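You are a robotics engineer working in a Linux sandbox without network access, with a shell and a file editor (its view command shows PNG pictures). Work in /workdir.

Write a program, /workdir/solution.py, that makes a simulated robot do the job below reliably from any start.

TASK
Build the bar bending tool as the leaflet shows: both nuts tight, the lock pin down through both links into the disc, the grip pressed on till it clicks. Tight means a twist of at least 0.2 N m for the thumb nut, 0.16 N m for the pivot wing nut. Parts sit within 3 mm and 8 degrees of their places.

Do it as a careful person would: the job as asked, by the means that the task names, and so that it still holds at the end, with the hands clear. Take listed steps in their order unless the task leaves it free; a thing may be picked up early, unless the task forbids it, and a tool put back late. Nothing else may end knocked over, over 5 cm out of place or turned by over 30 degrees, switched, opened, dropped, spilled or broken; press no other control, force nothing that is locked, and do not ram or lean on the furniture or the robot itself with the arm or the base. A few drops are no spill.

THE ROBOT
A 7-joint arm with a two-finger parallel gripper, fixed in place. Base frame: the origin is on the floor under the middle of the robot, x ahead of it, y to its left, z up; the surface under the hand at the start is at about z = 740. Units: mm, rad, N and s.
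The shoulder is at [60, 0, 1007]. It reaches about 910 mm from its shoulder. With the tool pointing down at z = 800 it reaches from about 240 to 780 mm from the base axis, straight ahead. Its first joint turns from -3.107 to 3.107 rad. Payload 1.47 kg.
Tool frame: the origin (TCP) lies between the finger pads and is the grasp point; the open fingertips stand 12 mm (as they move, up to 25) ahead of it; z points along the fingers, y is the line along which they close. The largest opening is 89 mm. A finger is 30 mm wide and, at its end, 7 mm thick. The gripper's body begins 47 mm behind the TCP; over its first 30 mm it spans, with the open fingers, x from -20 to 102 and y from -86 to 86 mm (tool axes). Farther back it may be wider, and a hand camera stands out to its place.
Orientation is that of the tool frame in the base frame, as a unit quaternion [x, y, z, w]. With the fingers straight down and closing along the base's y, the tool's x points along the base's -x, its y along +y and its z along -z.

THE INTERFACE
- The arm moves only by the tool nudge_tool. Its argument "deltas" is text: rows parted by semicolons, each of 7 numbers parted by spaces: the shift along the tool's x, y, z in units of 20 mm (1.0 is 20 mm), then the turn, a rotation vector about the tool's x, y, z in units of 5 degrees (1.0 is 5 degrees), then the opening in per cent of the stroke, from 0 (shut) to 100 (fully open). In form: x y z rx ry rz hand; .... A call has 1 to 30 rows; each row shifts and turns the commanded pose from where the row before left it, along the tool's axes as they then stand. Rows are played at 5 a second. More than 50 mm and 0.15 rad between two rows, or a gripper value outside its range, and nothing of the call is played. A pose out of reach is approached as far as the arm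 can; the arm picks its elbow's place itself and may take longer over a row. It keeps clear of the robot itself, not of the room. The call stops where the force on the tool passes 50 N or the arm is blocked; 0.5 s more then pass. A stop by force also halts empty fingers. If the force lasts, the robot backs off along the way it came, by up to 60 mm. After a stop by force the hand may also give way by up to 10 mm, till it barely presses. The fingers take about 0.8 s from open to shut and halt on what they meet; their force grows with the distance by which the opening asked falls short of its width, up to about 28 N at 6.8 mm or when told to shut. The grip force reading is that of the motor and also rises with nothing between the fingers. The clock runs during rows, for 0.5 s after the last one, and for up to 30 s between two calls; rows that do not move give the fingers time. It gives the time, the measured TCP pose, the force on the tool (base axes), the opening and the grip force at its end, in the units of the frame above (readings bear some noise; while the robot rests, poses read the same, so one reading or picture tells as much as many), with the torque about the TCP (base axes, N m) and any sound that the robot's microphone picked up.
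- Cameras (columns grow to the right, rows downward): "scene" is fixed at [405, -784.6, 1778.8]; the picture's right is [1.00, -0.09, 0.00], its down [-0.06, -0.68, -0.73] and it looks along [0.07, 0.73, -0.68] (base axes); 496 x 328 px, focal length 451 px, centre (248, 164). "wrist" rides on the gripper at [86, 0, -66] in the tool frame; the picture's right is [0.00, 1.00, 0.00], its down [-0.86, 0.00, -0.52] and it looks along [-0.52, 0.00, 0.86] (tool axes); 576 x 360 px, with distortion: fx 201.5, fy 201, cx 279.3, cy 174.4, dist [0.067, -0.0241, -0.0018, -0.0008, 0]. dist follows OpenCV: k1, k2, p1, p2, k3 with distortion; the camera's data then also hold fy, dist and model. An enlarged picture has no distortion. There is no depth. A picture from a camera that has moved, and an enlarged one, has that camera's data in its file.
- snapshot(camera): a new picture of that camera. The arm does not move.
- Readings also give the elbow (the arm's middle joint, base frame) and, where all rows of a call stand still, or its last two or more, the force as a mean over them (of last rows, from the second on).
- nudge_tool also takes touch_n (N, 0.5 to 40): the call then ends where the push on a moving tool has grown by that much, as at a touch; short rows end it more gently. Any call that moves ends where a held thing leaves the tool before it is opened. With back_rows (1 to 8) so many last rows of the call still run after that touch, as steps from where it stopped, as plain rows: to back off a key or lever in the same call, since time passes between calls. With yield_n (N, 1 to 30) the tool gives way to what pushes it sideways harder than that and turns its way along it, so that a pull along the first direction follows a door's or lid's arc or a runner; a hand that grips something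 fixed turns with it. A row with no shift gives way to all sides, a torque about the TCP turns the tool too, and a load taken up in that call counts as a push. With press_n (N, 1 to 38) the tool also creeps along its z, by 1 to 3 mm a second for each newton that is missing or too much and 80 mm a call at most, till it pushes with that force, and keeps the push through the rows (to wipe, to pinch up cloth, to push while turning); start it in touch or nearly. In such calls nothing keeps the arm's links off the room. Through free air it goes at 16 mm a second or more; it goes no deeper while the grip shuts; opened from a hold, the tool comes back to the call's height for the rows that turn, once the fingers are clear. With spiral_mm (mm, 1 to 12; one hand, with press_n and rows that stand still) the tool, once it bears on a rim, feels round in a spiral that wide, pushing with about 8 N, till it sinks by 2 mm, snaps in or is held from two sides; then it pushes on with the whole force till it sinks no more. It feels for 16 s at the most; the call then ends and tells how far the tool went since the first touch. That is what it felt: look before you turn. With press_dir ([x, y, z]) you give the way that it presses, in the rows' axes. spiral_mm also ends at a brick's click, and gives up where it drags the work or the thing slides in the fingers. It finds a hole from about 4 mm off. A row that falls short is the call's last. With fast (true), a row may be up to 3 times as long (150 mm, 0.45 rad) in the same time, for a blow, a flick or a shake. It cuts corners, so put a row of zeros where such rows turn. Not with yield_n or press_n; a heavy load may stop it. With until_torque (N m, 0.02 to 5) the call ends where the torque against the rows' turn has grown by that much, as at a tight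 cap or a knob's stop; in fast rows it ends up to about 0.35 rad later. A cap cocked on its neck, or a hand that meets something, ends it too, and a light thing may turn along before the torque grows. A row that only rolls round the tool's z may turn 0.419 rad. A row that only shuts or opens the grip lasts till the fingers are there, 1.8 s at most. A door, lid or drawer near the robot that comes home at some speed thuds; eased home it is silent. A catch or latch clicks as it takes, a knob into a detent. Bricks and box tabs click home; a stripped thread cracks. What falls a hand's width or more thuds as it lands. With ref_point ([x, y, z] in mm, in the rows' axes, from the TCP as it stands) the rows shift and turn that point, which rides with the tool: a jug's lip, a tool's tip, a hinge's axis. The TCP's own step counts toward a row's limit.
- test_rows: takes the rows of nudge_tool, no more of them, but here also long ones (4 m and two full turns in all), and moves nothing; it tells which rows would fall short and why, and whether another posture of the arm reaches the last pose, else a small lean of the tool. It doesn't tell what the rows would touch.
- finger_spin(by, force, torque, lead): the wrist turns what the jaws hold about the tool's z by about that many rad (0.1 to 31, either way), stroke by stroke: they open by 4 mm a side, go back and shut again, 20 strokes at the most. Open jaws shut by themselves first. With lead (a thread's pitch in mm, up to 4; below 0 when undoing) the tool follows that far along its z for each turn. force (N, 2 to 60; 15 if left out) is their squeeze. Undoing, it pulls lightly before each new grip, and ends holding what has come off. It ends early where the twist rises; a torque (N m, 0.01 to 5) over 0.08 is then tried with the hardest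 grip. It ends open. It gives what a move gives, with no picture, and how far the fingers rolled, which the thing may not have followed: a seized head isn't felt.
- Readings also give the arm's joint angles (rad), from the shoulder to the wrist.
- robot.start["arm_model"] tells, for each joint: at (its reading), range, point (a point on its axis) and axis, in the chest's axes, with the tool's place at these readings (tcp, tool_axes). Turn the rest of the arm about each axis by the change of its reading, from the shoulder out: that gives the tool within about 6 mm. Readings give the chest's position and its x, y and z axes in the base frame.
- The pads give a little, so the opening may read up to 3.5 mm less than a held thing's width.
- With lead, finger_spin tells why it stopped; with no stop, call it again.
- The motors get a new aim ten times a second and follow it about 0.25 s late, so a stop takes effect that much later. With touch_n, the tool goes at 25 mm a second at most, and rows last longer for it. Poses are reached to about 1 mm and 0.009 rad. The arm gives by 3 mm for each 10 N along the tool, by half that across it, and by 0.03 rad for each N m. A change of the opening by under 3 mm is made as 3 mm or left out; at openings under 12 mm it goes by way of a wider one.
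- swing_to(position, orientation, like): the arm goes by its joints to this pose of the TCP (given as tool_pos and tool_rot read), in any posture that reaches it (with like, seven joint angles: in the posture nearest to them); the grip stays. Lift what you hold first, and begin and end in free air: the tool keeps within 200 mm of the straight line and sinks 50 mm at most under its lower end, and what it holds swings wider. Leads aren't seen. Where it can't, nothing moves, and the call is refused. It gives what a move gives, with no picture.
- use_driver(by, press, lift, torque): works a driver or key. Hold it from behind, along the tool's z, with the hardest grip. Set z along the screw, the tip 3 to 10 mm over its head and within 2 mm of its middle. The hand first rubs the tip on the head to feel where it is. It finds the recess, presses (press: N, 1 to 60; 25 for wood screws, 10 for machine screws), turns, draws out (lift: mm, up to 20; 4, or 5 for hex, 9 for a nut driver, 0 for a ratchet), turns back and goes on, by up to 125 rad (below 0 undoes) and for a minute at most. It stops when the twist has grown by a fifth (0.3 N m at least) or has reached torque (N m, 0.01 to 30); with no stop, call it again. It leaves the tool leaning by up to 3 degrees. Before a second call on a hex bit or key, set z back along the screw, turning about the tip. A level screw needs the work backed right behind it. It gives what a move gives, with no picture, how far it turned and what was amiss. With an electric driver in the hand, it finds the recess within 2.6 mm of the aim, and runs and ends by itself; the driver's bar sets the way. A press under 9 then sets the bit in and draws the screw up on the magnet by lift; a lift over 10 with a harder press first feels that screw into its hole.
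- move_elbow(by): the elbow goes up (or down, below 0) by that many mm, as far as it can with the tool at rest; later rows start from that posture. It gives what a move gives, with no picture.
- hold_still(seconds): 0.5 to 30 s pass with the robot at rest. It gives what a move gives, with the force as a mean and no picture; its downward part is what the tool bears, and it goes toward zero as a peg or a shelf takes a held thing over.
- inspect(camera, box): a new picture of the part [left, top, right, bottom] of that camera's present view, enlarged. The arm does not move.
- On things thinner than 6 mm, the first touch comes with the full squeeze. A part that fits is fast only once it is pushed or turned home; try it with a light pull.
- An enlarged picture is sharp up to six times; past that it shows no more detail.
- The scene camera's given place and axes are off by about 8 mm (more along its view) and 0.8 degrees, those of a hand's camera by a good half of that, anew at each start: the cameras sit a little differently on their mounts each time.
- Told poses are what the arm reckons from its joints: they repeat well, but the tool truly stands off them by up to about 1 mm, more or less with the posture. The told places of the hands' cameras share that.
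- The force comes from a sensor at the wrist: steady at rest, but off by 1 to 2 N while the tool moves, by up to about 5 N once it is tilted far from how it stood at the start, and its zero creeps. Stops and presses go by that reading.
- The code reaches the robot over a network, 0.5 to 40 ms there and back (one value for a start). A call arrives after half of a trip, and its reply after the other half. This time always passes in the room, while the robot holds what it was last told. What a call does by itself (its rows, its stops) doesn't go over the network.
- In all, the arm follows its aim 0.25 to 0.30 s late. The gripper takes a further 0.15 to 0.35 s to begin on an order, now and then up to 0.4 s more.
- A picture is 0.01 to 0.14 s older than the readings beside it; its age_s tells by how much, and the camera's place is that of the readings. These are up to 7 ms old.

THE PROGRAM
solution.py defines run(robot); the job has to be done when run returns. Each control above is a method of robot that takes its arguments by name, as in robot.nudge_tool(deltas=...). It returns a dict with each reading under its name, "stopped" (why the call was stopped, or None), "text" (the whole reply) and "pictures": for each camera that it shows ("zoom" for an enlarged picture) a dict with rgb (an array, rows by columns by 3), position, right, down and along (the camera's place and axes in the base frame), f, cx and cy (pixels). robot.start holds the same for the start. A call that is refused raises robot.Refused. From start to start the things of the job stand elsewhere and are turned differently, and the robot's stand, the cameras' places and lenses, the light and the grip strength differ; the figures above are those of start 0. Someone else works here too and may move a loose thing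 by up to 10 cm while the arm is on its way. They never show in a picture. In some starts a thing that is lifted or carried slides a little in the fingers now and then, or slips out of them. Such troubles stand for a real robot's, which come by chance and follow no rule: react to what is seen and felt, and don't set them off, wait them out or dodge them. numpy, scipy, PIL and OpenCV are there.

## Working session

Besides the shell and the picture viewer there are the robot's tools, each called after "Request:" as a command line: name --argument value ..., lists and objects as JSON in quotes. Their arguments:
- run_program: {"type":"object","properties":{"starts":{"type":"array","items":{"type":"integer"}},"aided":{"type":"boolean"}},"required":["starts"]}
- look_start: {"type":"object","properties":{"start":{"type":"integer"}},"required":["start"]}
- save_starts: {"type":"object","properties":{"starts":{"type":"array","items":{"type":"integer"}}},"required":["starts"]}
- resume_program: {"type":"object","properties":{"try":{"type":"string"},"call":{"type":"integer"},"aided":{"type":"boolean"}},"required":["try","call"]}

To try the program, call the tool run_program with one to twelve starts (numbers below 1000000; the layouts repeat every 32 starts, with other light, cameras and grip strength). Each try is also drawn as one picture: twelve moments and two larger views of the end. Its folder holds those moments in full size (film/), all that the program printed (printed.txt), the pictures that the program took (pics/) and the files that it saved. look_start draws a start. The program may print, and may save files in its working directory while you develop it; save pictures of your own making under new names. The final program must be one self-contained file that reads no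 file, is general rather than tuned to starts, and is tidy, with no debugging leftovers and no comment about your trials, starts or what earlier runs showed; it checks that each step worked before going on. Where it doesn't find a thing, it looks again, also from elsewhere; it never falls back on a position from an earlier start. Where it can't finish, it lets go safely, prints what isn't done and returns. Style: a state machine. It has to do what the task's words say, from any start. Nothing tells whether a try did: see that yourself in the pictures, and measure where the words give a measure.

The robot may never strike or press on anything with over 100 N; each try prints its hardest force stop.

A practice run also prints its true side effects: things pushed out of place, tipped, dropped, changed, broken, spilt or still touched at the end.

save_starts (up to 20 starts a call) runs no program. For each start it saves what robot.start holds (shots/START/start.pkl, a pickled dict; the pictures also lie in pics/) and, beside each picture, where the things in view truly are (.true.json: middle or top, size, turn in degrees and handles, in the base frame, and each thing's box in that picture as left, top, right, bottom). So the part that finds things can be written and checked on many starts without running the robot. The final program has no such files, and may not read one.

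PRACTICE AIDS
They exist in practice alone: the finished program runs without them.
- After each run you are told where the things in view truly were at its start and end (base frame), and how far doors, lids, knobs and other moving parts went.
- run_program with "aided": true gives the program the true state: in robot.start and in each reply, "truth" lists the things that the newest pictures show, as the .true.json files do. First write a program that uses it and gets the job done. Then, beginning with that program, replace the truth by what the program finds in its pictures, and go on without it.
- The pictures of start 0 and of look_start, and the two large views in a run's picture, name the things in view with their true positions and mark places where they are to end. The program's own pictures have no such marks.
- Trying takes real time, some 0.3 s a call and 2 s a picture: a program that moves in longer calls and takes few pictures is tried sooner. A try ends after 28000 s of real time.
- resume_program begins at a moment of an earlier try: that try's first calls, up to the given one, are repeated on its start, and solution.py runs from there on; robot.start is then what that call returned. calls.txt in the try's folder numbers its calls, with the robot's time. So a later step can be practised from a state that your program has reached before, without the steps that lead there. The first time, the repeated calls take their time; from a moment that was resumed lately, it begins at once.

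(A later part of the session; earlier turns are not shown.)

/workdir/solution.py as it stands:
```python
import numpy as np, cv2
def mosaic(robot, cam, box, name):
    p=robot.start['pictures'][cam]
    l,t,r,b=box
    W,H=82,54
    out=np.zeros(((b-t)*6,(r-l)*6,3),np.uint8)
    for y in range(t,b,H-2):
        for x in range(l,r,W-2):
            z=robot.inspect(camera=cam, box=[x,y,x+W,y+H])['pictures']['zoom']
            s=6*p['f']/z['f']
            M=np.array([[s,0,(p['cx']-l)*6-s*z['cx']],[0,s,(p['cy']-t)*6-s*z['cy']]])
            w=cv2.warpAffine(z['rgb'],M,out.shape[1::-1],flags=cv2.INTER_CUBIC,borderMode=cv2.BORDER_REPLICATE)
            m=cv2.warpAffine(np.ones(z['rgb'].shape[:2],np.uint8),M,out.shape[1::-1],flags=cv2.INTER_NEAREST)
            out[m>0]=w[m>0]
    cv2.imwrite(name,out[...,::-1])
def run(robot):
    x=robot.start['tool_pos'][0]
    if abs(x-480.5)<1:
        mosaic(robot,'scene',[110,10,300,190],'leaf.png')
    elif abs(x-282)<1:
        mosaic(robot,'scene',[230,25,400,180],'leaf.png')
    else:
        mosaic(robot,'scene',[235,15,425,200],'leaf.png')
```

View /workdir/runs/003_start7/leaf.png

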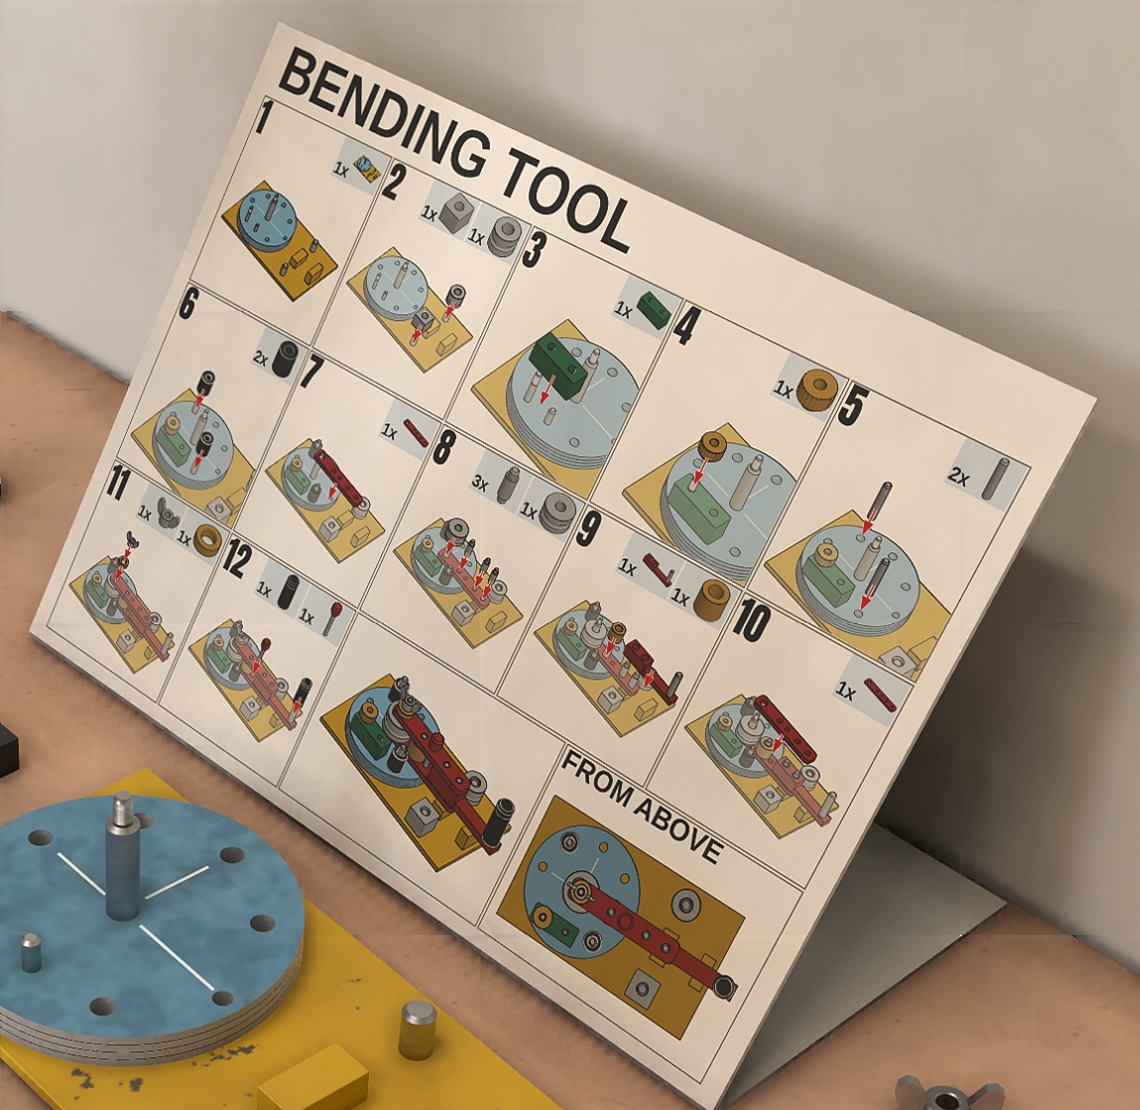

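View /workdir/runs/003_start9/leaf.png

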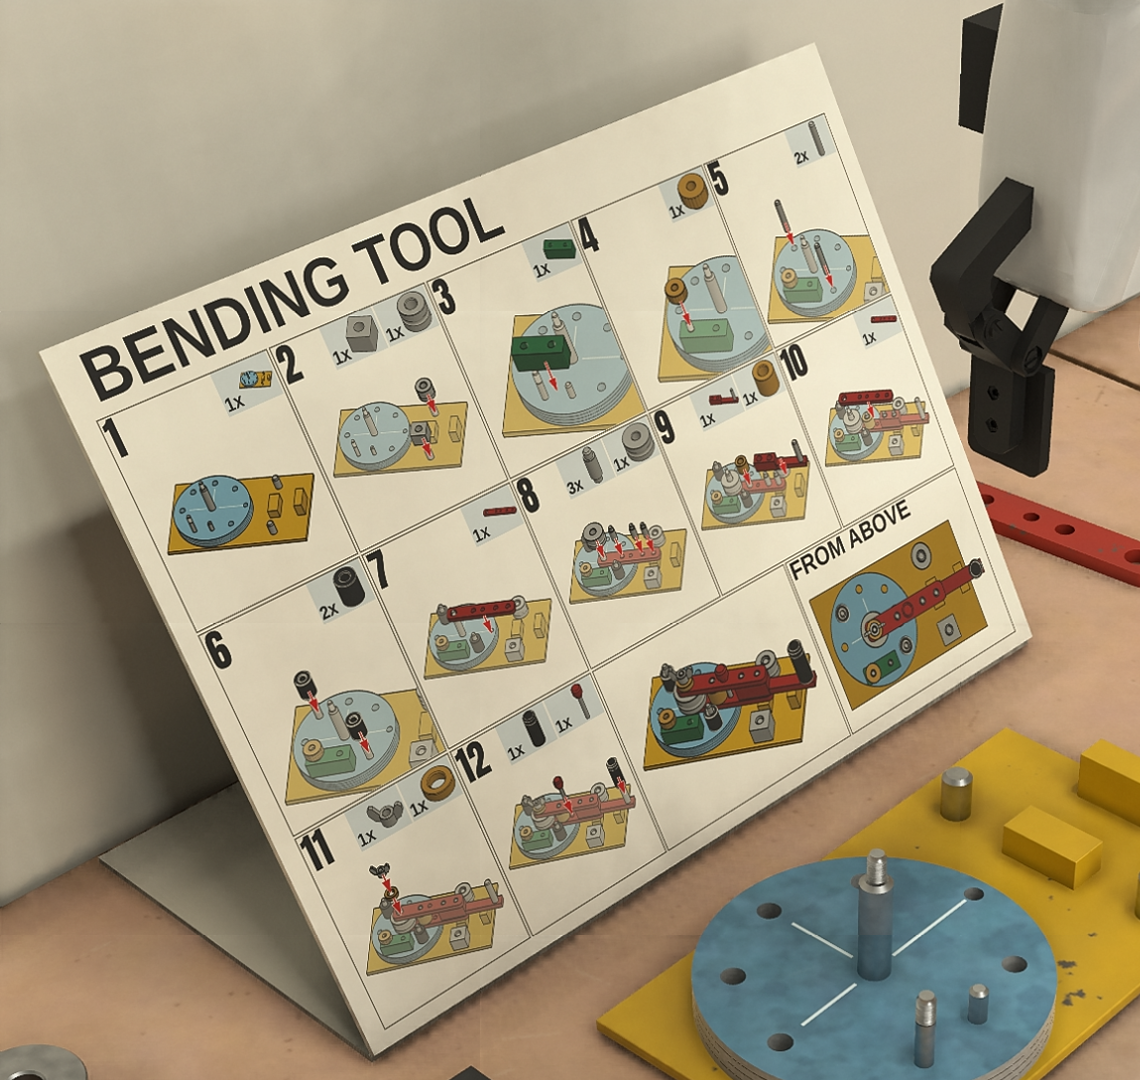

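```bash
cd /workdir; mkdir -p dev; cat > dev/lib0.py <<'EOF'
import numpy as np, cv2, pickle, time
from scipy.spatial.transform import Rotation as Rot
def Rz(a): return Rot.from_rotvec([0,0,a]).as_matrix()
def Ry(a): return Rot.from_rotvec([0,a,0]).as_matrix()
def Rx(a): return Rot.from_rotvec([a,0,0]).as_matrix()
DOWN=np.diag([-1.,1,-1])
D=np.radians
def down(yaw,pitch=0.): 
    "yaw: heading in which the camera looks; pitch>0: fingers lean along the heading"
    return Rz(yaw)@Ry(-pitch)@DOWN
class Arm:
    def __init__(s,robot):
        s.robot=robot; s.take(robot.start); s.hand=min(100.,robot.start['width']/0.887); s.shots=[]
        w=robot.start['pictures'].get('wrist') if robot.start.get('pictures') else None
        s.camp=np.array([86.,0,-66]); s.camR=np.array([[0,1,0],[-.8558,0,-.5173],[-.5173,0,.8558]]).T
    def take(s,r):
        s.r=r; s.p=np.array(r['tool_pos'],float); s.R=Rot.from_quat(r['tool_rot']).as_matrix(); return r
    def rows(s,p,R,step=40,turn=0.14,hand=None,p0=None,R0=None):
        p0=s.p if p0 is None else p0; R0=s.R if R0 is None else R0
        if hand is not None: s.hand=hand
        rv=Rot.from_matrix(R0.T@R).as_rotvec()
        n=int(max(1,np.ceil(np.linalg.norm(p-p0)/step),np.ceil(np.linalg.norm(rv)/turn)))
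        out=[]
        for i in range(n):
            Ri=R0@Rot.from_rotvec(rv*i/n).as_matrix()
            out.append([*(Ri.T@(p-p0)/n/20),*(np.degrees(rv)/n/5),s.hand])
        return out
    def play(s,rows,**k):
        return s.take(s.robot.nudge_tool(deltas='; '.join(' '.join(f'{v:.5f}' for v in r) for r in rows),**k))
    def go(s,p,R=None,step=40,turn=0.14,hand=None,still=0,**k):
        p=np.array(p,float); R=s.R if R is None else R
        for _ in range(4):
            rows=s.rows(p,R,step,turn,hand)+[[0]*6+[s.hand]]*still
            r=s.play(rows[:30],**k)
            if len(rows)<=30 or r['stopped']: break
        e=np.degrees(Rot.from_matrix(s.R@R.T).as_rotvec())
        print('go',np.round(p,1),'err',np.round(s.p-p,2),np.round(e,2),'F',r['contact_force'],'w',r['width'],r['finger_force'],'t',r['time_s'],r['stopped'] or '')
        return r
    def grip(s,pc):
        s.hand=pc; r=s.play([[0]*6+[pc]]); print('grip',pc,r['width'],r['finger_force'],r['tool_pos'],r['contact_force'],r['time_s']); return r
    def px(s,P):
        q=s.camR.T@(s.R.T@(np.array(P,float)-s.p)-s.camp)
        x,y=q[:2]/q[2]; r2=x*x+y*y; k=1+.067*r2-.0241*r2*r2
        return np.array([279.3+201.5*x*k,174.4+201*y*k]),q[2]
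    def zoom(s,P,size,tag=''):
        (u,v),d=s.px(P); h=np.clip(201*size/d,60,360); w=h*1.6
        l=int(np.clip(u-w/2,0,576-w)); t=int(np.clip(v-h/2,0,360-h))
        return s.box([l,t,l+int(w),t+int(h)],tag)
    def box(s,box,tag=''):
        r=s.robot.inspect(camera='wrist',box=box); z=dict(r['pictures']['zoom'])
        z.update(tag=tag,p=s.p.copy(),R=s.R.copy(),truth=r.get('truth'),box=box); s.shots.append(z); return z
    def aim(s,P,dist,R):
        "TCP place that has P on the camera's axis"
        return np.array(P,float)-R@(s.camp+dist*s.camR[:,2])
    def save(s): pickle.dump(s.shots,open('shots.pkl','wb'))
EOF
cat > dev/e1.py <<'EOF'
def run(robot):
    a=Arm(robot)
    B=np.array([526,288,760.]); yaw=D(42)
    t=time.time()
    r=a.go([480,250,1000],down(yaw,D(10)))
    print(r['text']); print(r.keys(), r['pictures'].keys(), time.time()-t)
    r=robot.snapshot(camera='wrist'); print(r['text'],r.keys(), time.time()-t)
    a.box([0,0,576,360],'all'); print(time.time()-t)
    a.go([520,285,1000],down(yaw,D(45)))
    a.box([0,0,576,360],'all')
    for y in range(60,260,50):
        for x in range(140,420,70):
            a.box([x,y,x+96,y+60],'leaf')
    print(time.time()-t)
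    R=down(yaw,D(-31))
    a.go([500,260,1000],down(yaw,0))
    a.go(a.aim(B,260,down(yaw,D(-20))),down(yaw,D(-20)))
    a.zoom(B,220,'base')
    a.save()
EOF
cat dev/lib0.py dev/e1.py > solution.py
```

```text
(no output)
```

Request:
run_program --starts '[0]' --aided true

```text
start 0: the program ran to its end; ended at 7 s after 24 calls; force stops 0; side effects: none; picture: runs/004_start0/film.png
truly, at the start (base frame, mm): bender base middle [526.0, 288.0, 783.0], turned -50.0 degrees; anvil block middle [207.0, 369.0, 751.0], turned 20.0 degrees; plain stop pin middle [331.0, 591.0, 771.0], turned -48.0 degrees; stop roller middle [285.0, 479.0, 753.0], turned 144.0 degrees; stop roller middle [176.0, 533.0, 753.0], turned 84.0 degrees; lever link middle [809.0, 171.0, 744.0], turned 53.0 degrees; lever link middle [779.0, -13.0, 744.0], turned -107.0 degrees; large former middle [421.0, 637.0, 752.0], turned -112.0 degrees; shouldered pin middle [229.0, 575.0, 760.0], turned -14.0 degrees; shouldered pin middle [387.0, 415.0, 760.0], turned -135.0 degrees; shouldered pin middle [149.0, 409.0, 760.0], turned -132.0 degrees; pressure roller middle [322.0, 220.0, 752.0], turned -47.0 degrees; lever handle middle [633.0, 98.0, 771.0], turned -162.0 degrees; lock pin middle [345.0, 444.0, 747.0], turned 151.0 degrees; small former middle [339.0, 354.0, 752.0], turned -44.0 degrees; square former middle [138.0, 468.0, 752.0], turned -150.0 degrees
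truly, at the end (base frame, mm): bender base middle [526.0, 288.0, 783.0], turned -50.0 degrees; anvil block middle [207.0, 369.0, 751.0], turned 20.0 degrees; plain stop pin middle [305.0, 621.0, 771.0], turned -48.0 degrees; plain stop pin middle [331.0, 591.0, 771.0], turned -48.0 degrees; stop roller middle [285.0, 479.0, 753.0], turned 144.0 degrees; stop roller middle [176.0, 533.0, 753.0], turned 84.0 degrees; lever link middle [809.0, 171.0, 744.0], turned 53.0 degrees; lever link middle [779.0, -13.0, 744.0], turned -107.0 degrees; large former middle [421.0, 637.0, 752.0], turned -112.0 degrees; shouldered pin middle [229.0, 575.0, 760.0], turned -14.0 degrees; shouldered pin middle [387.0, 415.0, 760.0], turned -135.0 degrees; shouldered pin middle [149.0, 409.0, 760.0], turned -132.0 degrees; pressure roller middle [322.0, 220.0, 752.0], turned -47.0 degrees; lever handle middle [633.0, 98.0, 771.0], turned -162.0 degrees; thrust washer middle [268.0, 680.0, 744.0], turned 25.0 degrees; lock pin middle [345.0, 444.0, 747.0], turned 151.0 degrees
go [ 480.  250. 1000.] err [-0.6  0.1 -0.6] [-0.05  0.03  0.11] F [-0.3, 0.5, 0.2] w 88.7 0.1 t 1.7 
time_s: 1.7
tool_pos: [479.4, 250.1, 999.4]
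tool_rot: [-0.358, 0.93, 0.031, 0.081]
contact_force: [-0.3, 0.5, 0.2]
ft_torque: [-0.06, -0.04, -0.01]
width: 88.7
finger_force: 0.1
joint angles: [2.065, -0.546, -1.323, 2.054, -0.595, 1.112, -2.906]
elbow: [171.9, -100.1, 1264.0]
joints allow a turn about the tool's z of: [6.283, -0.349]
chest position: [-0.1, 0.1, 1007.1]
chest axes: [[1.0, 0.0, 0.0], [0.0, 1.0, 0.0], [0.0, 0.0, 1.0]]
dict_keys(['stopped', 'text', 'time_s', 'tool_pos', 'tool_rot', 'contact_force', 'ft_torque', 'width', 'finger_force', 'joint angles', 'elbow', "joints allow a turn about the tool's z of", 'chest position', 'chest axes', 'truth', 'pictures']) dict_keys([]) 0.845665454864502
taken dict_keys(['stopped', 'text', 'taken', 'truth', 'pictures']) 1.3979718685150146
1.7780356407165527
go [ 520.  285. 1000.] err [ 0.6 -1.   0.3] [ 0.    0.21 -0.25] F [0.1, -0.2, -0.4] w 88.7 0.1 t 3.3 
6.548330068588257
go [ 500.  260. 1000.] err [ 0.4  0.6 -0.1] [ 0.15 -0.07  0.2 ] F [0.0, 0.3, 0.0] w 88.7 0.0 t 5.3 
go [531.9 293.3 923.7] err [ 0.09 -0.02 -0.46] [-0.11 -0.07 -0.21] F [0.3, 0.4, -0.1] w 88.7 0.1 t 6.7
```

```bash
cd /workdir; cat > dev/util.py <<'EOF'
import pickle, numpy as np, cv2, glob, sys
def load(run): return pickle.load(open(f'/workdir/runs/{run}/shots.pkl','rb'))
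def sheet(ims,cols,name='/workdir/tmp/a.png',size=None,labels=None):
    if size is None: size=ims[0].shape[1::-1]
    out=[]
    for i,im in enumerate(ims):
        s=min(size[0]/im.shape[1],size[1]/im.shape[0])
        im=cv2.resize(im,(int(im.shape[1]*s),int(im.shape[0]*s)),interpolation=cv2.INTER_AREA if s<1 else cv2.INTER_CUBIC)
        c=np.zeros((size[1],size[0],3),np.uint8); c[:im.shape[0],:im.shape[1]]=im if im.ndim==3 else im[...,None]
        if labels is not None:
            cv2.putText(c,str(labels[i]),(3,14),0,0.45,(0,0,0),3); cv2.putText(c,str(labels[i]),(3,14),0,0.45,(255,255,255),1)
        out.append(c)
    while len(out)%cols: out.append(np.zeros_like(out[0]))
    cv2.imwrite(name,np.vstack([np.hstack(out[i:i+cols]) for i in range(0,len(out),cols)])[...,::-1])
def proj(z,P):
    d=np.asarray(P,float)-z['position']; w=d@z['along']
    return np.stack([z['cx']+z['f']*(d@z['right'])/w, z['cy']+z['f']*(d@z['down'])/w],-1)
def ray(z,uv):
    uv=np.asarray(uv,float)
    return z['along']+((uv[...,:1]-z['cx'])*z['right']+(uv[...,1:]-z['cy'])*z['down'])/z['f']
def onz(z,uv,h):
    r=ray(z,uv); return z['position']+r*((h-z['position'][2])/r[...,2:])
EOF
python3 -c "
import sys; sys.path.insert(0,'dev')
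from util import *
S=load('004_start0')
out=np.zeros((1400,2000,3),np.uint8)
for z in S:
    if z['tag']=='leaf':
        s=1209/z['f']
        M=np.array([[s,0,850-s*z['cx']],[0,s,700-s*z['cy']]])
        w=cv2.warpAffine(z['rgb'],M,out.shape[1::-1],flags=cv2.INTER_CUBIC,borderMode=cv2.BORDER_REPLICATE)
        m=cv2.warpAffine(np.ones(z['rgb'].shape[:2],np.uint8),M,out.shape[1::-1],flags=cv2.INTER_NEAREST)
        out[m>0]=w[m>0]
cv2.imwrite('tmp/b.png',out[...,::-1])
sheet([z['rgb'] for z in S if z['tag']!='leaf'],3)
"
```

```text
(no output)
```

View /workdir/tmp/a.png

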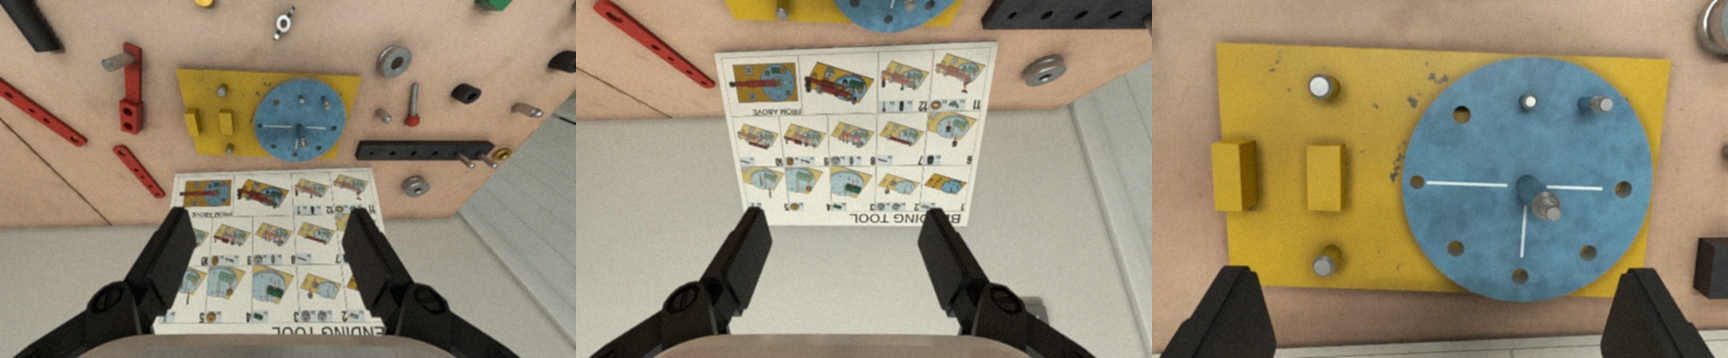

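View /workdir/tmp/b.png

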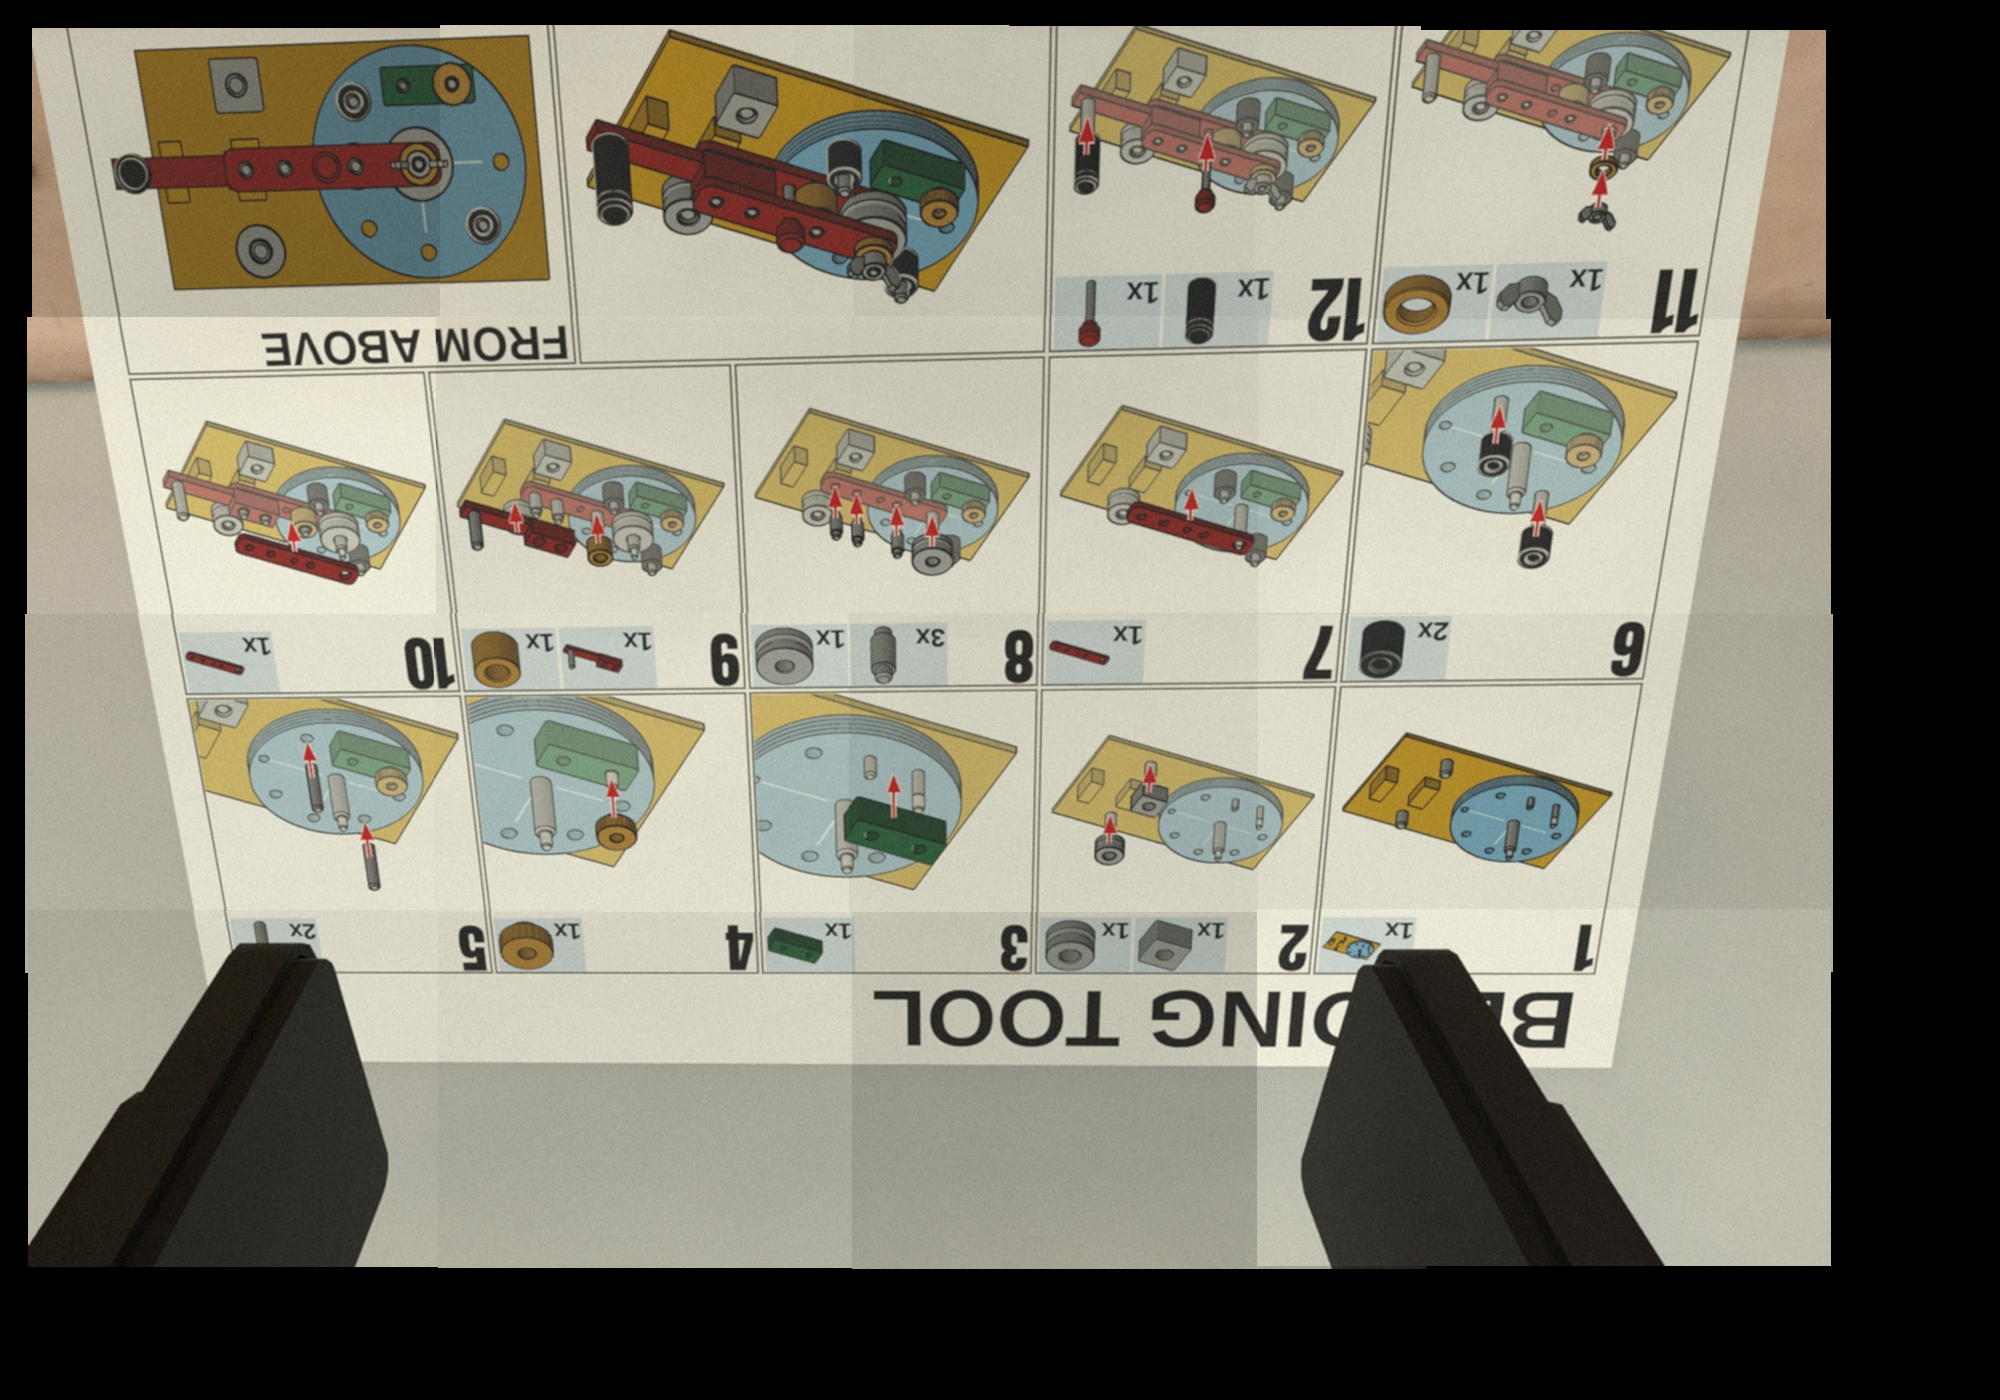

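```bash
cd /workdir; python3 -c "
import sys; sys.path.insert(0,'dev')
from util import *
S=load('004_start0')
for z in (S[0],S[5],S[-1]): print([t['name'] for t in z['truth']])
d=pickle.load(open('shots/7/start.pkl','rb'))['pictures']['scene']
for n,uv in dict(wing=(1111-620,1068-820),grip=(1153-620,1084-820),nut=(886-620,921-820),sm=(835-620,995-820),sq=(853-620,1018-820)).items(): print(n,onz(d,np.array(uv)*.8,750))
"
cat > dev/e2.py <<'EOF'
def run(robot):
    a=Arm(robot)
    P={'anvil':(-13,569,751),'spin':(91,531,760),'washer':(99,702,744),'stop':(179,640,771),'nut':(200,770,747),'large':(260,737,752),'small':(135,490,752),'square':(190,425,752),'roller':(85,432,753),'lock':(249,340,747),'press':(296,273,752),'link':(347,164,744),'handle':(479,39,765),'link2':(556,172,744),'wing':(705,315,750),'grip':(785,280,750)}
    for k,p in P.items():
        p=np.array(p,float); yaw=np.arctan2(p[1],p[0]-60); r=np.hypot(p[1],p[0]-60)
        R=down(yaw,D(0 if r<690 else 25))
        q=a.aim(p,215,R); a.go(q,R)
        z=a.zoom(p,{'link':120,'link2':120,'handle':130,'lock':80,'anvil':80,'stop':90,'grip':90}.get(k,64),k)
        print(k,[(t['name'],t['centre'],t['size'],t['yaw'],t['tilt']) for t in z['truth'] if np.linalg.norm(np.array(t['centre'])-p)<50],len(z['truth']))
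    B=np.array([401,356,760.])-55*np.array([np.cos(D(-50)),np.sin(D(-50)),0])
    for yaw in (40,-20,-80,-20,40,100):
        R=down(D(yaw))
        a.go([B[0],B[1],900],R); print(a.r['joint angles'])
        a.go(np.r_[B[:2],900]-R@[86,0,0],R,still=2); a.zoom(B,190,'base')
        a.go(np.r_[B[:2],880]-R@[0,0,0],R,still=2); a.zoom(B,190,'base')
        a.box([0,0,576,360],'base')
    a.save()
EOF
cat dev/lib0.py dev/e2.py > solution.py
```

```text
['bender base', 'anvil block', 'plain stop pin', 'plain stop pin', 'stop roller', 'stop roller', 'lever link', 'lever link', 'large former', 'shouldered pin', 'shouldered pin', 'shouldered pin', 'pressure roller', 'lever handle', 'thrust washer', 'lock pin']
['bender base', 'anvil block', 'plain stop pin', 'plain stop pin', 'stop roller', 'stop roller', 'lever link', 'lever link', 'large former', 'shouldered pin', 'shouldered pin', 'shouldered pin', 'pressure roller', 'lever handle', 'thrust washer', 'lock pin']
['bender base', 'anvil block', 'plain stop pin', 'plain stop pin', 'stop roller', 'stop roller', 'lever link', 'lever link', 'large former', 'shouldered pin', 'shouldered pin', 'shouldered pin', 'pressure roller', 'lever handle', 'thrust washer', 'lock pin']
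wing [693.41123568 297.96820194 750.        ]
grip [761.6418858  263.72883415 750.        ]
nut [216.77079441 766.78137373 750.        ]
sm [147.08088909 470.14374666 750.        ]
sq [197.61361701 400.53080835 750.        ]
```

```bash
cd /workdir; sed -i "s/(200,770,747)/(215,765,747)/; s/(135,490,752)/(147,470,752)/; s/(190,425,752)/(197,400,752)/; s/(705,315,750)/(693,298,750)/; s/(785,280,750)/(761,263,750)/" dev/e2.py; sed -i "s/^        print('go',/        if np.linalg.norm(s.p-p)>1.5 or r['stopped'] or getattr(s,'v',0): print('go',/" dev/lib0.py; cat dev/lib0.py dev/e2.py > solution.py
```

```text
(no output)
```

Request:
run_program --starts '[7]' --aided true

```text
start 7: the program ran to its end; ended at 56 s after 68 calls; force stops 0; side effects: none; picture: runs/005_start7/film.png
truly, at the start (base frame, mm): bender base middle [401.0, 356.0, 783.0], turned -50.0 degrees; anvil block middle [-13.0, 569.0, 751.0], turned 59.0 degrees; plain stop pin middle [153.0, 670.0, 771.0], turned -49.0 degrees; plain stop pin middle [179.0, 640.0, 771.0], turned -49.0 degrees; stop roller middle [85.0, 432.0, 753.0], turned 99.0 degrees; stop roller middle [189.0, 295.0, 753.0], turned -121.0 degrees; lever link middle [556.0, 172.0, 744.0], turned 9.0 degrees; lever link middle [347.0, 164.0, 744.0], turned 157.0 degrees; large former middle [260.0, 737.0, 752.0], turned -17.0 degrees; shouldered pin middle [60.0, 634.0, 760.0], turned -108.0 degrees; shouldered pin middle [224.0, 264.0, 760.0], turned -168.0 degrees; shouldered pin middle [91.0, 531.0, 760.0], turned -122.0 degrees; pressure roller middle [296.0, 273.0, 752.0], turned -12.0 degrees; lever handle middle [479.0, 39.0, 771.0], turned -29.0 degrees; thrust washer middle [99.0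, 702.0, 744.0], turned 12.0 degrees; lock pin middle [249.0, 340.0, 747.0], turned -107.0 degrees
truly, at the end (base frame, mm): bender base middle [401.0, 356.0, 783.0], turned -50.0 degrees; anvil block middle [-13.0, 569.0, 751.0], turned 59.0 degrees; plain stop pin middle [153.0, 670.0, 771.0], turned -49.0 degrees; plain stop pin middle [179.0, 640.0, 771.0], turned -49.0 degrees; stop roller middle [85.0, 432.0, 753.0], turned 99.0 degrees; stop roller middle [189.0, 295.0, 753.0], turned -121.0 degrees; lever link middle [556.0, 172.0, 744.0], turned 9.0 degrees; lever link middle [347.0, 164.0, 744.0], turned 157.0 degrees; large former middle [260.0, 737.0, 752.0], turned -17.0 degrees; shouldered pin middle [60.0, 634.0, 760.0], turned -108.0 degrees; shouldered pin middle [224.0, 264.0, 760.0], turned -168.0 degrees; shouldered pin middle [91.0, 531.0, 760.0], turned -122.0 degrees; pressure roller middle [296.0, 273.0, 752.0], turned -12.0 degrees; lever handle middle [479.0, 39.0, 771.0], turned -29.0 degrees; thrust washer middle [99.0, 702.0, 744.0], turned 12.0 degrees; lock pin middle [249.0, 340.0, 747.0], turned -107.0 degrees
anvil [('anvil block', [-13.0, 569.0, 751.0], [64.0, 24.0, 22.0], 59.0, 0)] 16
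spin [('shouldered pin', [91.0, 531.0, 760.0], [14.0, 14.0, 39.0], -122.0, 0)] 16
washer [('thrust washer', [99.0, 702.0, 744.0], [28.0, 28.0, 8.0], 12.0, 0)] 16
stop [('plain stop pin', [153.0, 670.0, 771.0], [10.0, 10.0, 54.0], -49.0, 0), ('plain stop pin', [179.0, 640.0, 771.0], [10.0, 10.0, 54.0], -49.0, 0)] 16
go [200.6 693.7 843.3] err [1.44 0.48 0.72] [-0.04  0.09 -0.16] F [0.6, -0.7, -0.8] w 88.8 0.0 t 8.8 
nut [] 16
large [('large former', [260.0, 737.0, 752.0], [49.0, 49.0, 24.0], -17.0, 0)] 16
go [142.4 445.2 870. ] err [-1.51  0.3   0.  ] [ 0.22 -0.26 -0.22] F [0.1, 0.3, 0.3] w 88.8 0.0 t 11.8 
small [] 16
square [] 16
roller [('stop roller', [85.0, 432.0, 753.0], [25.0, 25.0, 26.0], 99.0, 0)] 16
lock [('lock pin', [249.0, 340.0, 747.0], [20.0, 20.0, 72.0], -107.0, 84)] 16
press [('pressure roller', [296.0, 273.0, 752.0], [31.0, 31.0, 24.0], -12.0, 0)] 16
go [325.1 151.5 862. ] err [-0.9   0.51  1.1 ] [-0.19 -0.17 -0.31] F [0.1, 0.1, 0.1] w 88.8 0.0 t 18.8 
link [('lever link', [347.0, 164.0, 744.0], [154.0, 28.0, 8.0], 157.0, 0)] 16
handle [('lever handle', [479.0, 39.0, 771.0], [138.0, 24.0, 62.0], -29.0, 0)] 16
link2 [('lever link', [556.0, 172.0, 744.0], [154.0, 28.0, 8.0], 9.0, 0)] 16
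go [627.2 267.  846.3] err [-0.6   0.68  1.22] [ 0.3  -0.16  0.29] F [1.6, 0.0, -1.2] w 88.8 0.0 t 23.0 
wing [] 16
grip [] 16
go [365.6 398.1 900. ] err [-0.35  0.67 -2.1 ] [-0.34 -0.73 -0.01] F [0.2, 0.2, 0.1] w 88.8 0.1 t 26.5 
[-0.29, 0.73, 1.445, 1.976, -0.806, 1.194, -2.361]
[-0.251, 0.545, 1.321, 1.995, -0.606, 1.08, -1.45]
[-0.101, 0.379, 1.112, 2.004, -0.403, 1.005, -0.539]
[-0.248, 0.546, 1.321, 1.993, -0.609, 1.08, -1.447]
[-0.302, 0.754, 1.464, 1.969, -0.813, 1.213, -2.365]
go [365.6 398.1 900. ] err [-0.25  0.47 -1.7 ] [ 0.42 -0.21 -4.89] F [0.2, 0.0, -0.1] w 88.8 0.1 t 53.8 
[-0.197, 1.555, 1.911, 1.916, -1.44, 1.878, -3.061]
go [350.7 482.8 900. ] err [  8.99 -57.03  -2.  ] [-0.15 -0.18 -3.84] F [0.2, 0.1, 0.1] w 88.8 0.1 t 54.8 
go [365.6 398.1 880. ] err [-5.85 26.47 17.7 ] [-0.29 -0.35 -3.84] F [-0.1, 0.1, 0.0] w 88.8 0.0 t 55.5
```

```bash
cd /workdir; python3 -c "
import sys; sys.path.insert(0,'dev')
from util import *
S=load('005_start7')
T=[z for z in S if z['tag']!='base']
sheet([z['rgb'][::-1,::-1] for z in T],4,size=(480,300),labels=[z['tag'] for z in T])
"
```

```text
(no output)
```

View /workdir/tmp/a.png

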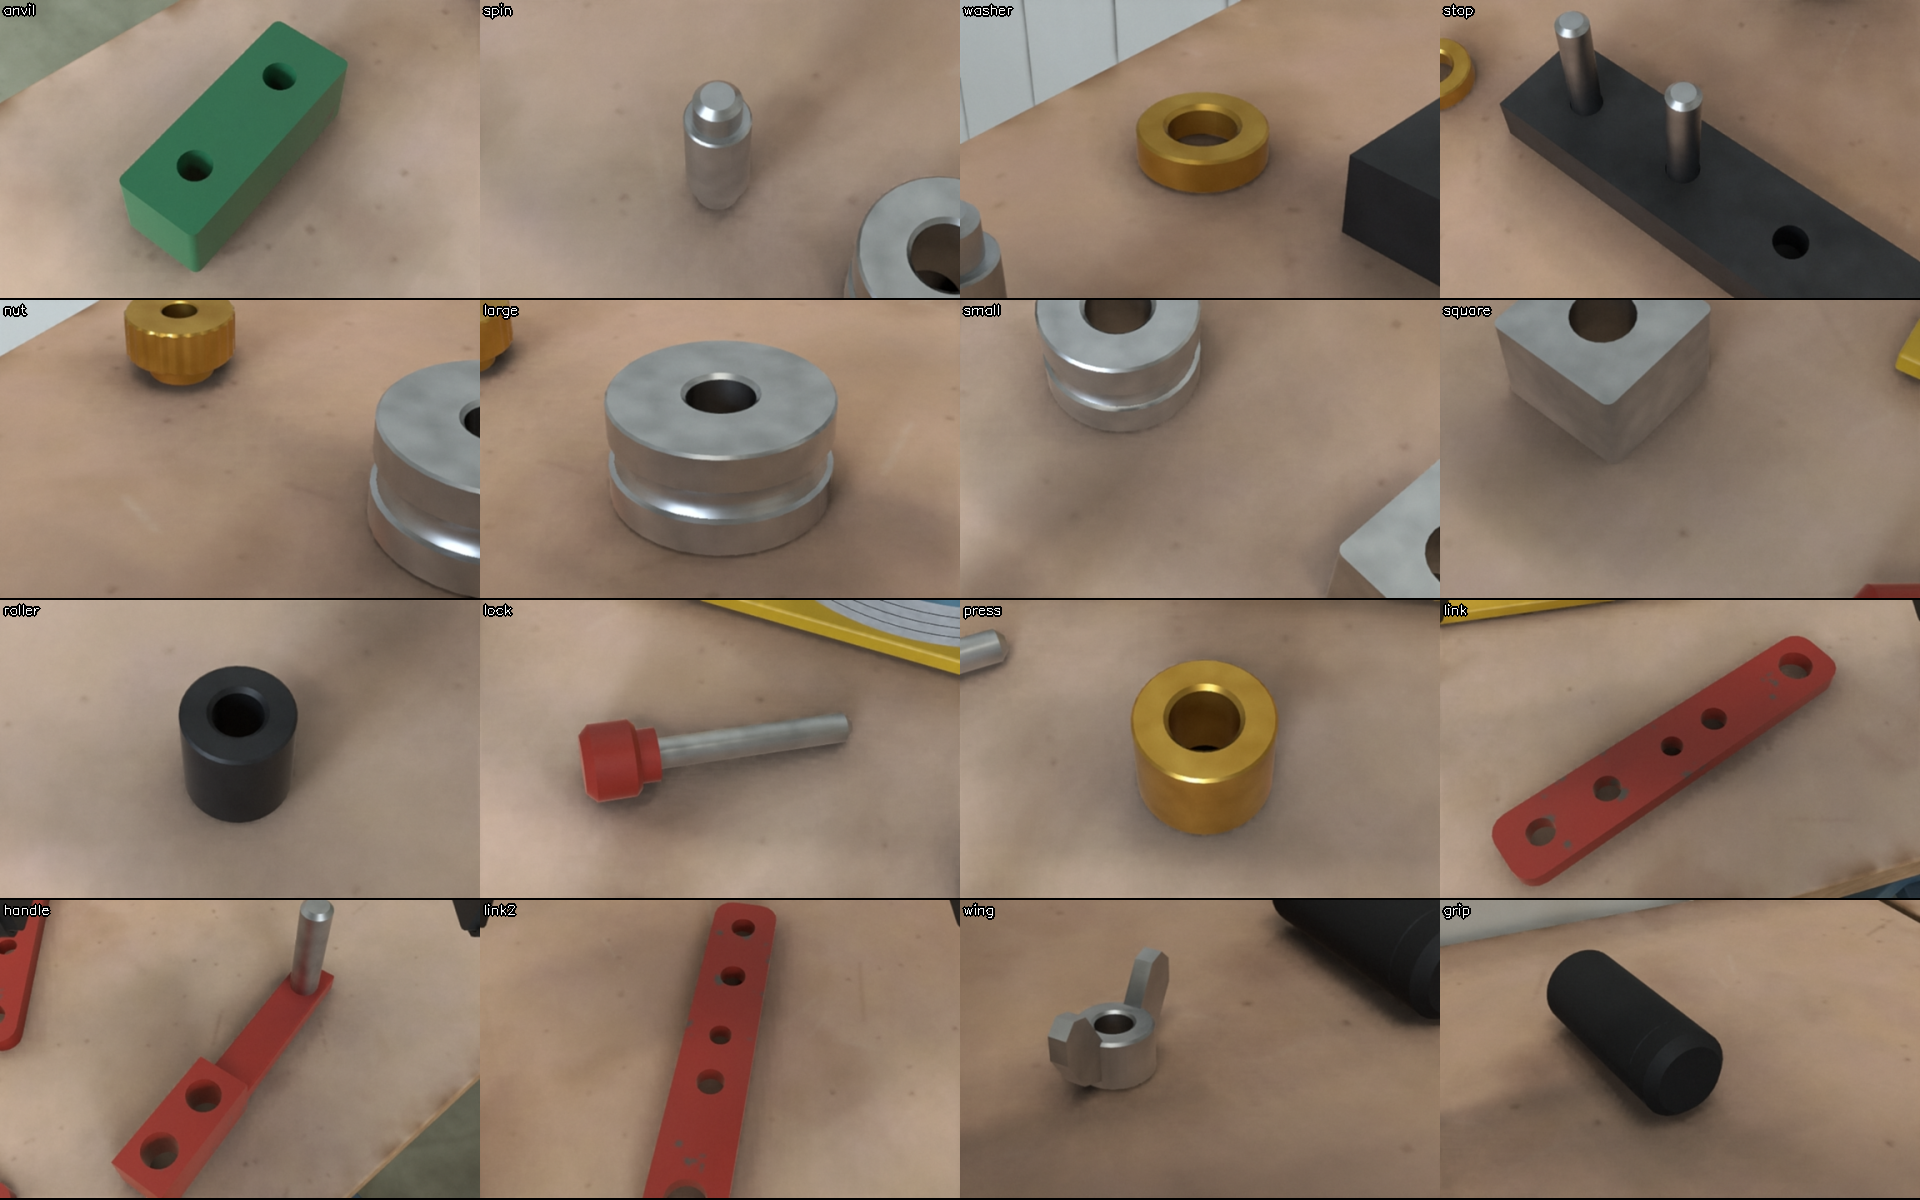

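```bash
cd /workdir; python3 -c "
import json,collections,numpy as np,pickle
sz=collections.defaultdict(set); rr=collections.defaultdict(list)
for s in range(12):
    T=json.load(open(f'shots/{s}/pics/000_scene.true.json'))['things']
    d=pickle.load(open(f'shots/{s}/start.pkl','rb'))
    for t in T:
        sz[t['name']].add((tuple(t['size']),t['tilt'],t['centre'][2])); rr[t['name']].append(int(np.hypot(t['centre'][0]-60,t['centre'][1])))
    b=T[0]; r=[t for t in T if t['name']=='plain stop pin'][0]
    print(s,b['centre'],b['yaw'],r['yaw'],'az',round(np.degrees(np.arctan2(b['centre'][1],b['centre'][0]-60))),d['joint angles'],d['arm_model']['point'][0])
for k in sz: print(k,sz[k],min(rr[k]),max(rr[k]))
"
python3 -c "
import sys; sys.path.insert(0,'/workdir/dev')
from util import *
ims=[]
import json
for s in range(12):
    z=pickle.load(open(f'/workdir/shots/{s}/start.pkl','rb'))['pictures']['scene']
    T=json.load(open(f'/workdir/shots/{s}/pics/000_scene.true.json'))['things']
    a=np.radians([t for t in T if t['name']=='plain stop pin'][0]['yaw']); c=np.array(T[0]['centre'])
    u,v=np.meshgrid(np.arange(-620,620,2.),np.arange(330,-470,-2.))
    P=np.stack([c[0]+u*np.cos(a)-v*np.sin(a),c[1]+u*np.sin(a)+v*np.cos(a),u*0+742],-1)
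    m=proj(z,P).astype(np.float32)
    im=cv2.remap(z['rgb'],m,None,cv2.INTER_CUBIC)
    r=np.hypot(P[...,0]-60,P[...,1]); im[abs(r-715)<1.2]=(0,0,255); im[r<8]=(0,0,255)
    ims.append(im)
sheet(ims,3,labels=range(12))
"
```

```text
0 [526.0, 288.0, 783.0] -50.0 -48.0 az 32 [1.709, -0.48, -1.087, 2.014, -0.428, 1.382, -2.384] [60.0, 0.0, 0.0]
1 [538.0, 220.0, 783.0] -42.0 -45.0 az 25 [1.232, -0.305, -0.648, 2.011, -0.187, 1.379, -2.499] [60.0, 0.0, 0.0]
2 [420.0, 284.0, 783.0] -43.0 -51.0 az 38 [1.841, -0.243, 0.023, 2.192, 0.005, 1.192, -1.281] [60.0, 0.0, 0.0]
3 [452.0, 42.0, 783.0] -88.0 -93.0 az 6 [1.028, -0.079, 0.01, 1.813, 0.0, 1.407, -2.103] [60.0, 0.0, 0.0]
4 [520.0, 88.0, 783.0] -90.0 -90.0 az 11 [0.545, 0.005, 0.003, 1.703, -0.002, 1.433, -2.594] [60.0, 0.0, 0.0]
5 [583.0, 289.0, 783.0] -44.0 -44.0 az 29 [0.941, -0.328, 0.009, 2.126, 0.003, 1.344, -2.194] [60.0, 0.0, 0.0]
6 [631.0, 202.0, 783.0] -49.0 -45.0 az 19 [1.367, -0.316, -0.002, 2.051, 0.0, 1.408, -1.777] [60.0, 0.0, 0.0]
7 [401.0, 356.0, 783.0] -50.0 -49.0 az 46 [1.571, -0.12, 0.01, 2.037, 0.002, 1.225, -1.56] [60.0, 0.0, 0.0]
8 [519.0, 154.0, 783.0] -128.0 -45.0 az 19 [1.086, 0.044, -0.002, 1.85, 0.0, 1.246, -2.061] [60.0, 0.0, 0.0]
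9 [523.0, -186.0, 783.0] -88.0 -90.0 az -22 [-0.429, -0.044, -0.014, 1.932, 0.0, 1.253, 2.698] [60.0, 0.0, 0.0]
10 [447.0, 288.0, 783.0] -45.0 -44.0 az 37 [1.223, 0.098, 0.003, 1.614, 0.0, 1.429, -1.915] [60.0, 0.0, 0.0]
11 [570.0, -13.0, 783.0] 87.0 -90.0 az -1 [1.62, -0.604, -1.038, 2.094, -0.52, 1.408, -2.379] [60.0, 0.0, 0.0]
bender base {((275.0, 156.0, 85.0), 0, 783.0)} 394 605
anvil block {((64.0, 24.0, 22.0), 0, 751.0)} 289 573
plain stop pin {((10.0, 10.0, 54.0), 0, 771.0)} 552 721
stop roller {((25.0, 25.0, 26.0), 0, 753.0)} 318 759
lever link {((154.0, 28.0, 8.0), 0, 744.0)} 280 850
large former {((49.0, 49.0, 24.0), 0, 752.0)} 365 763
shouldered pin {((14.0, 14.0, 39.0), 0, 760.0)} 216 779
pressure roller {((31.0, 31.0, 24.0), 0, 752.0)} 306 762
lever handle {((138.0, 24.0, 62.0), 0, 771.0)} 397 799
lock pin {((20.0, 20.0, 72.0), 84, 747.0)} 296 794
small former {((37.0, 37.0, 24.0), 0, 752.0)} 450 450
square former {((34.0, 34.0, 24.0), 0, 752.0)} 474 474
thrust washer {((28.0, 28.0, 8.0), 0, 744.0)} 343 806
```

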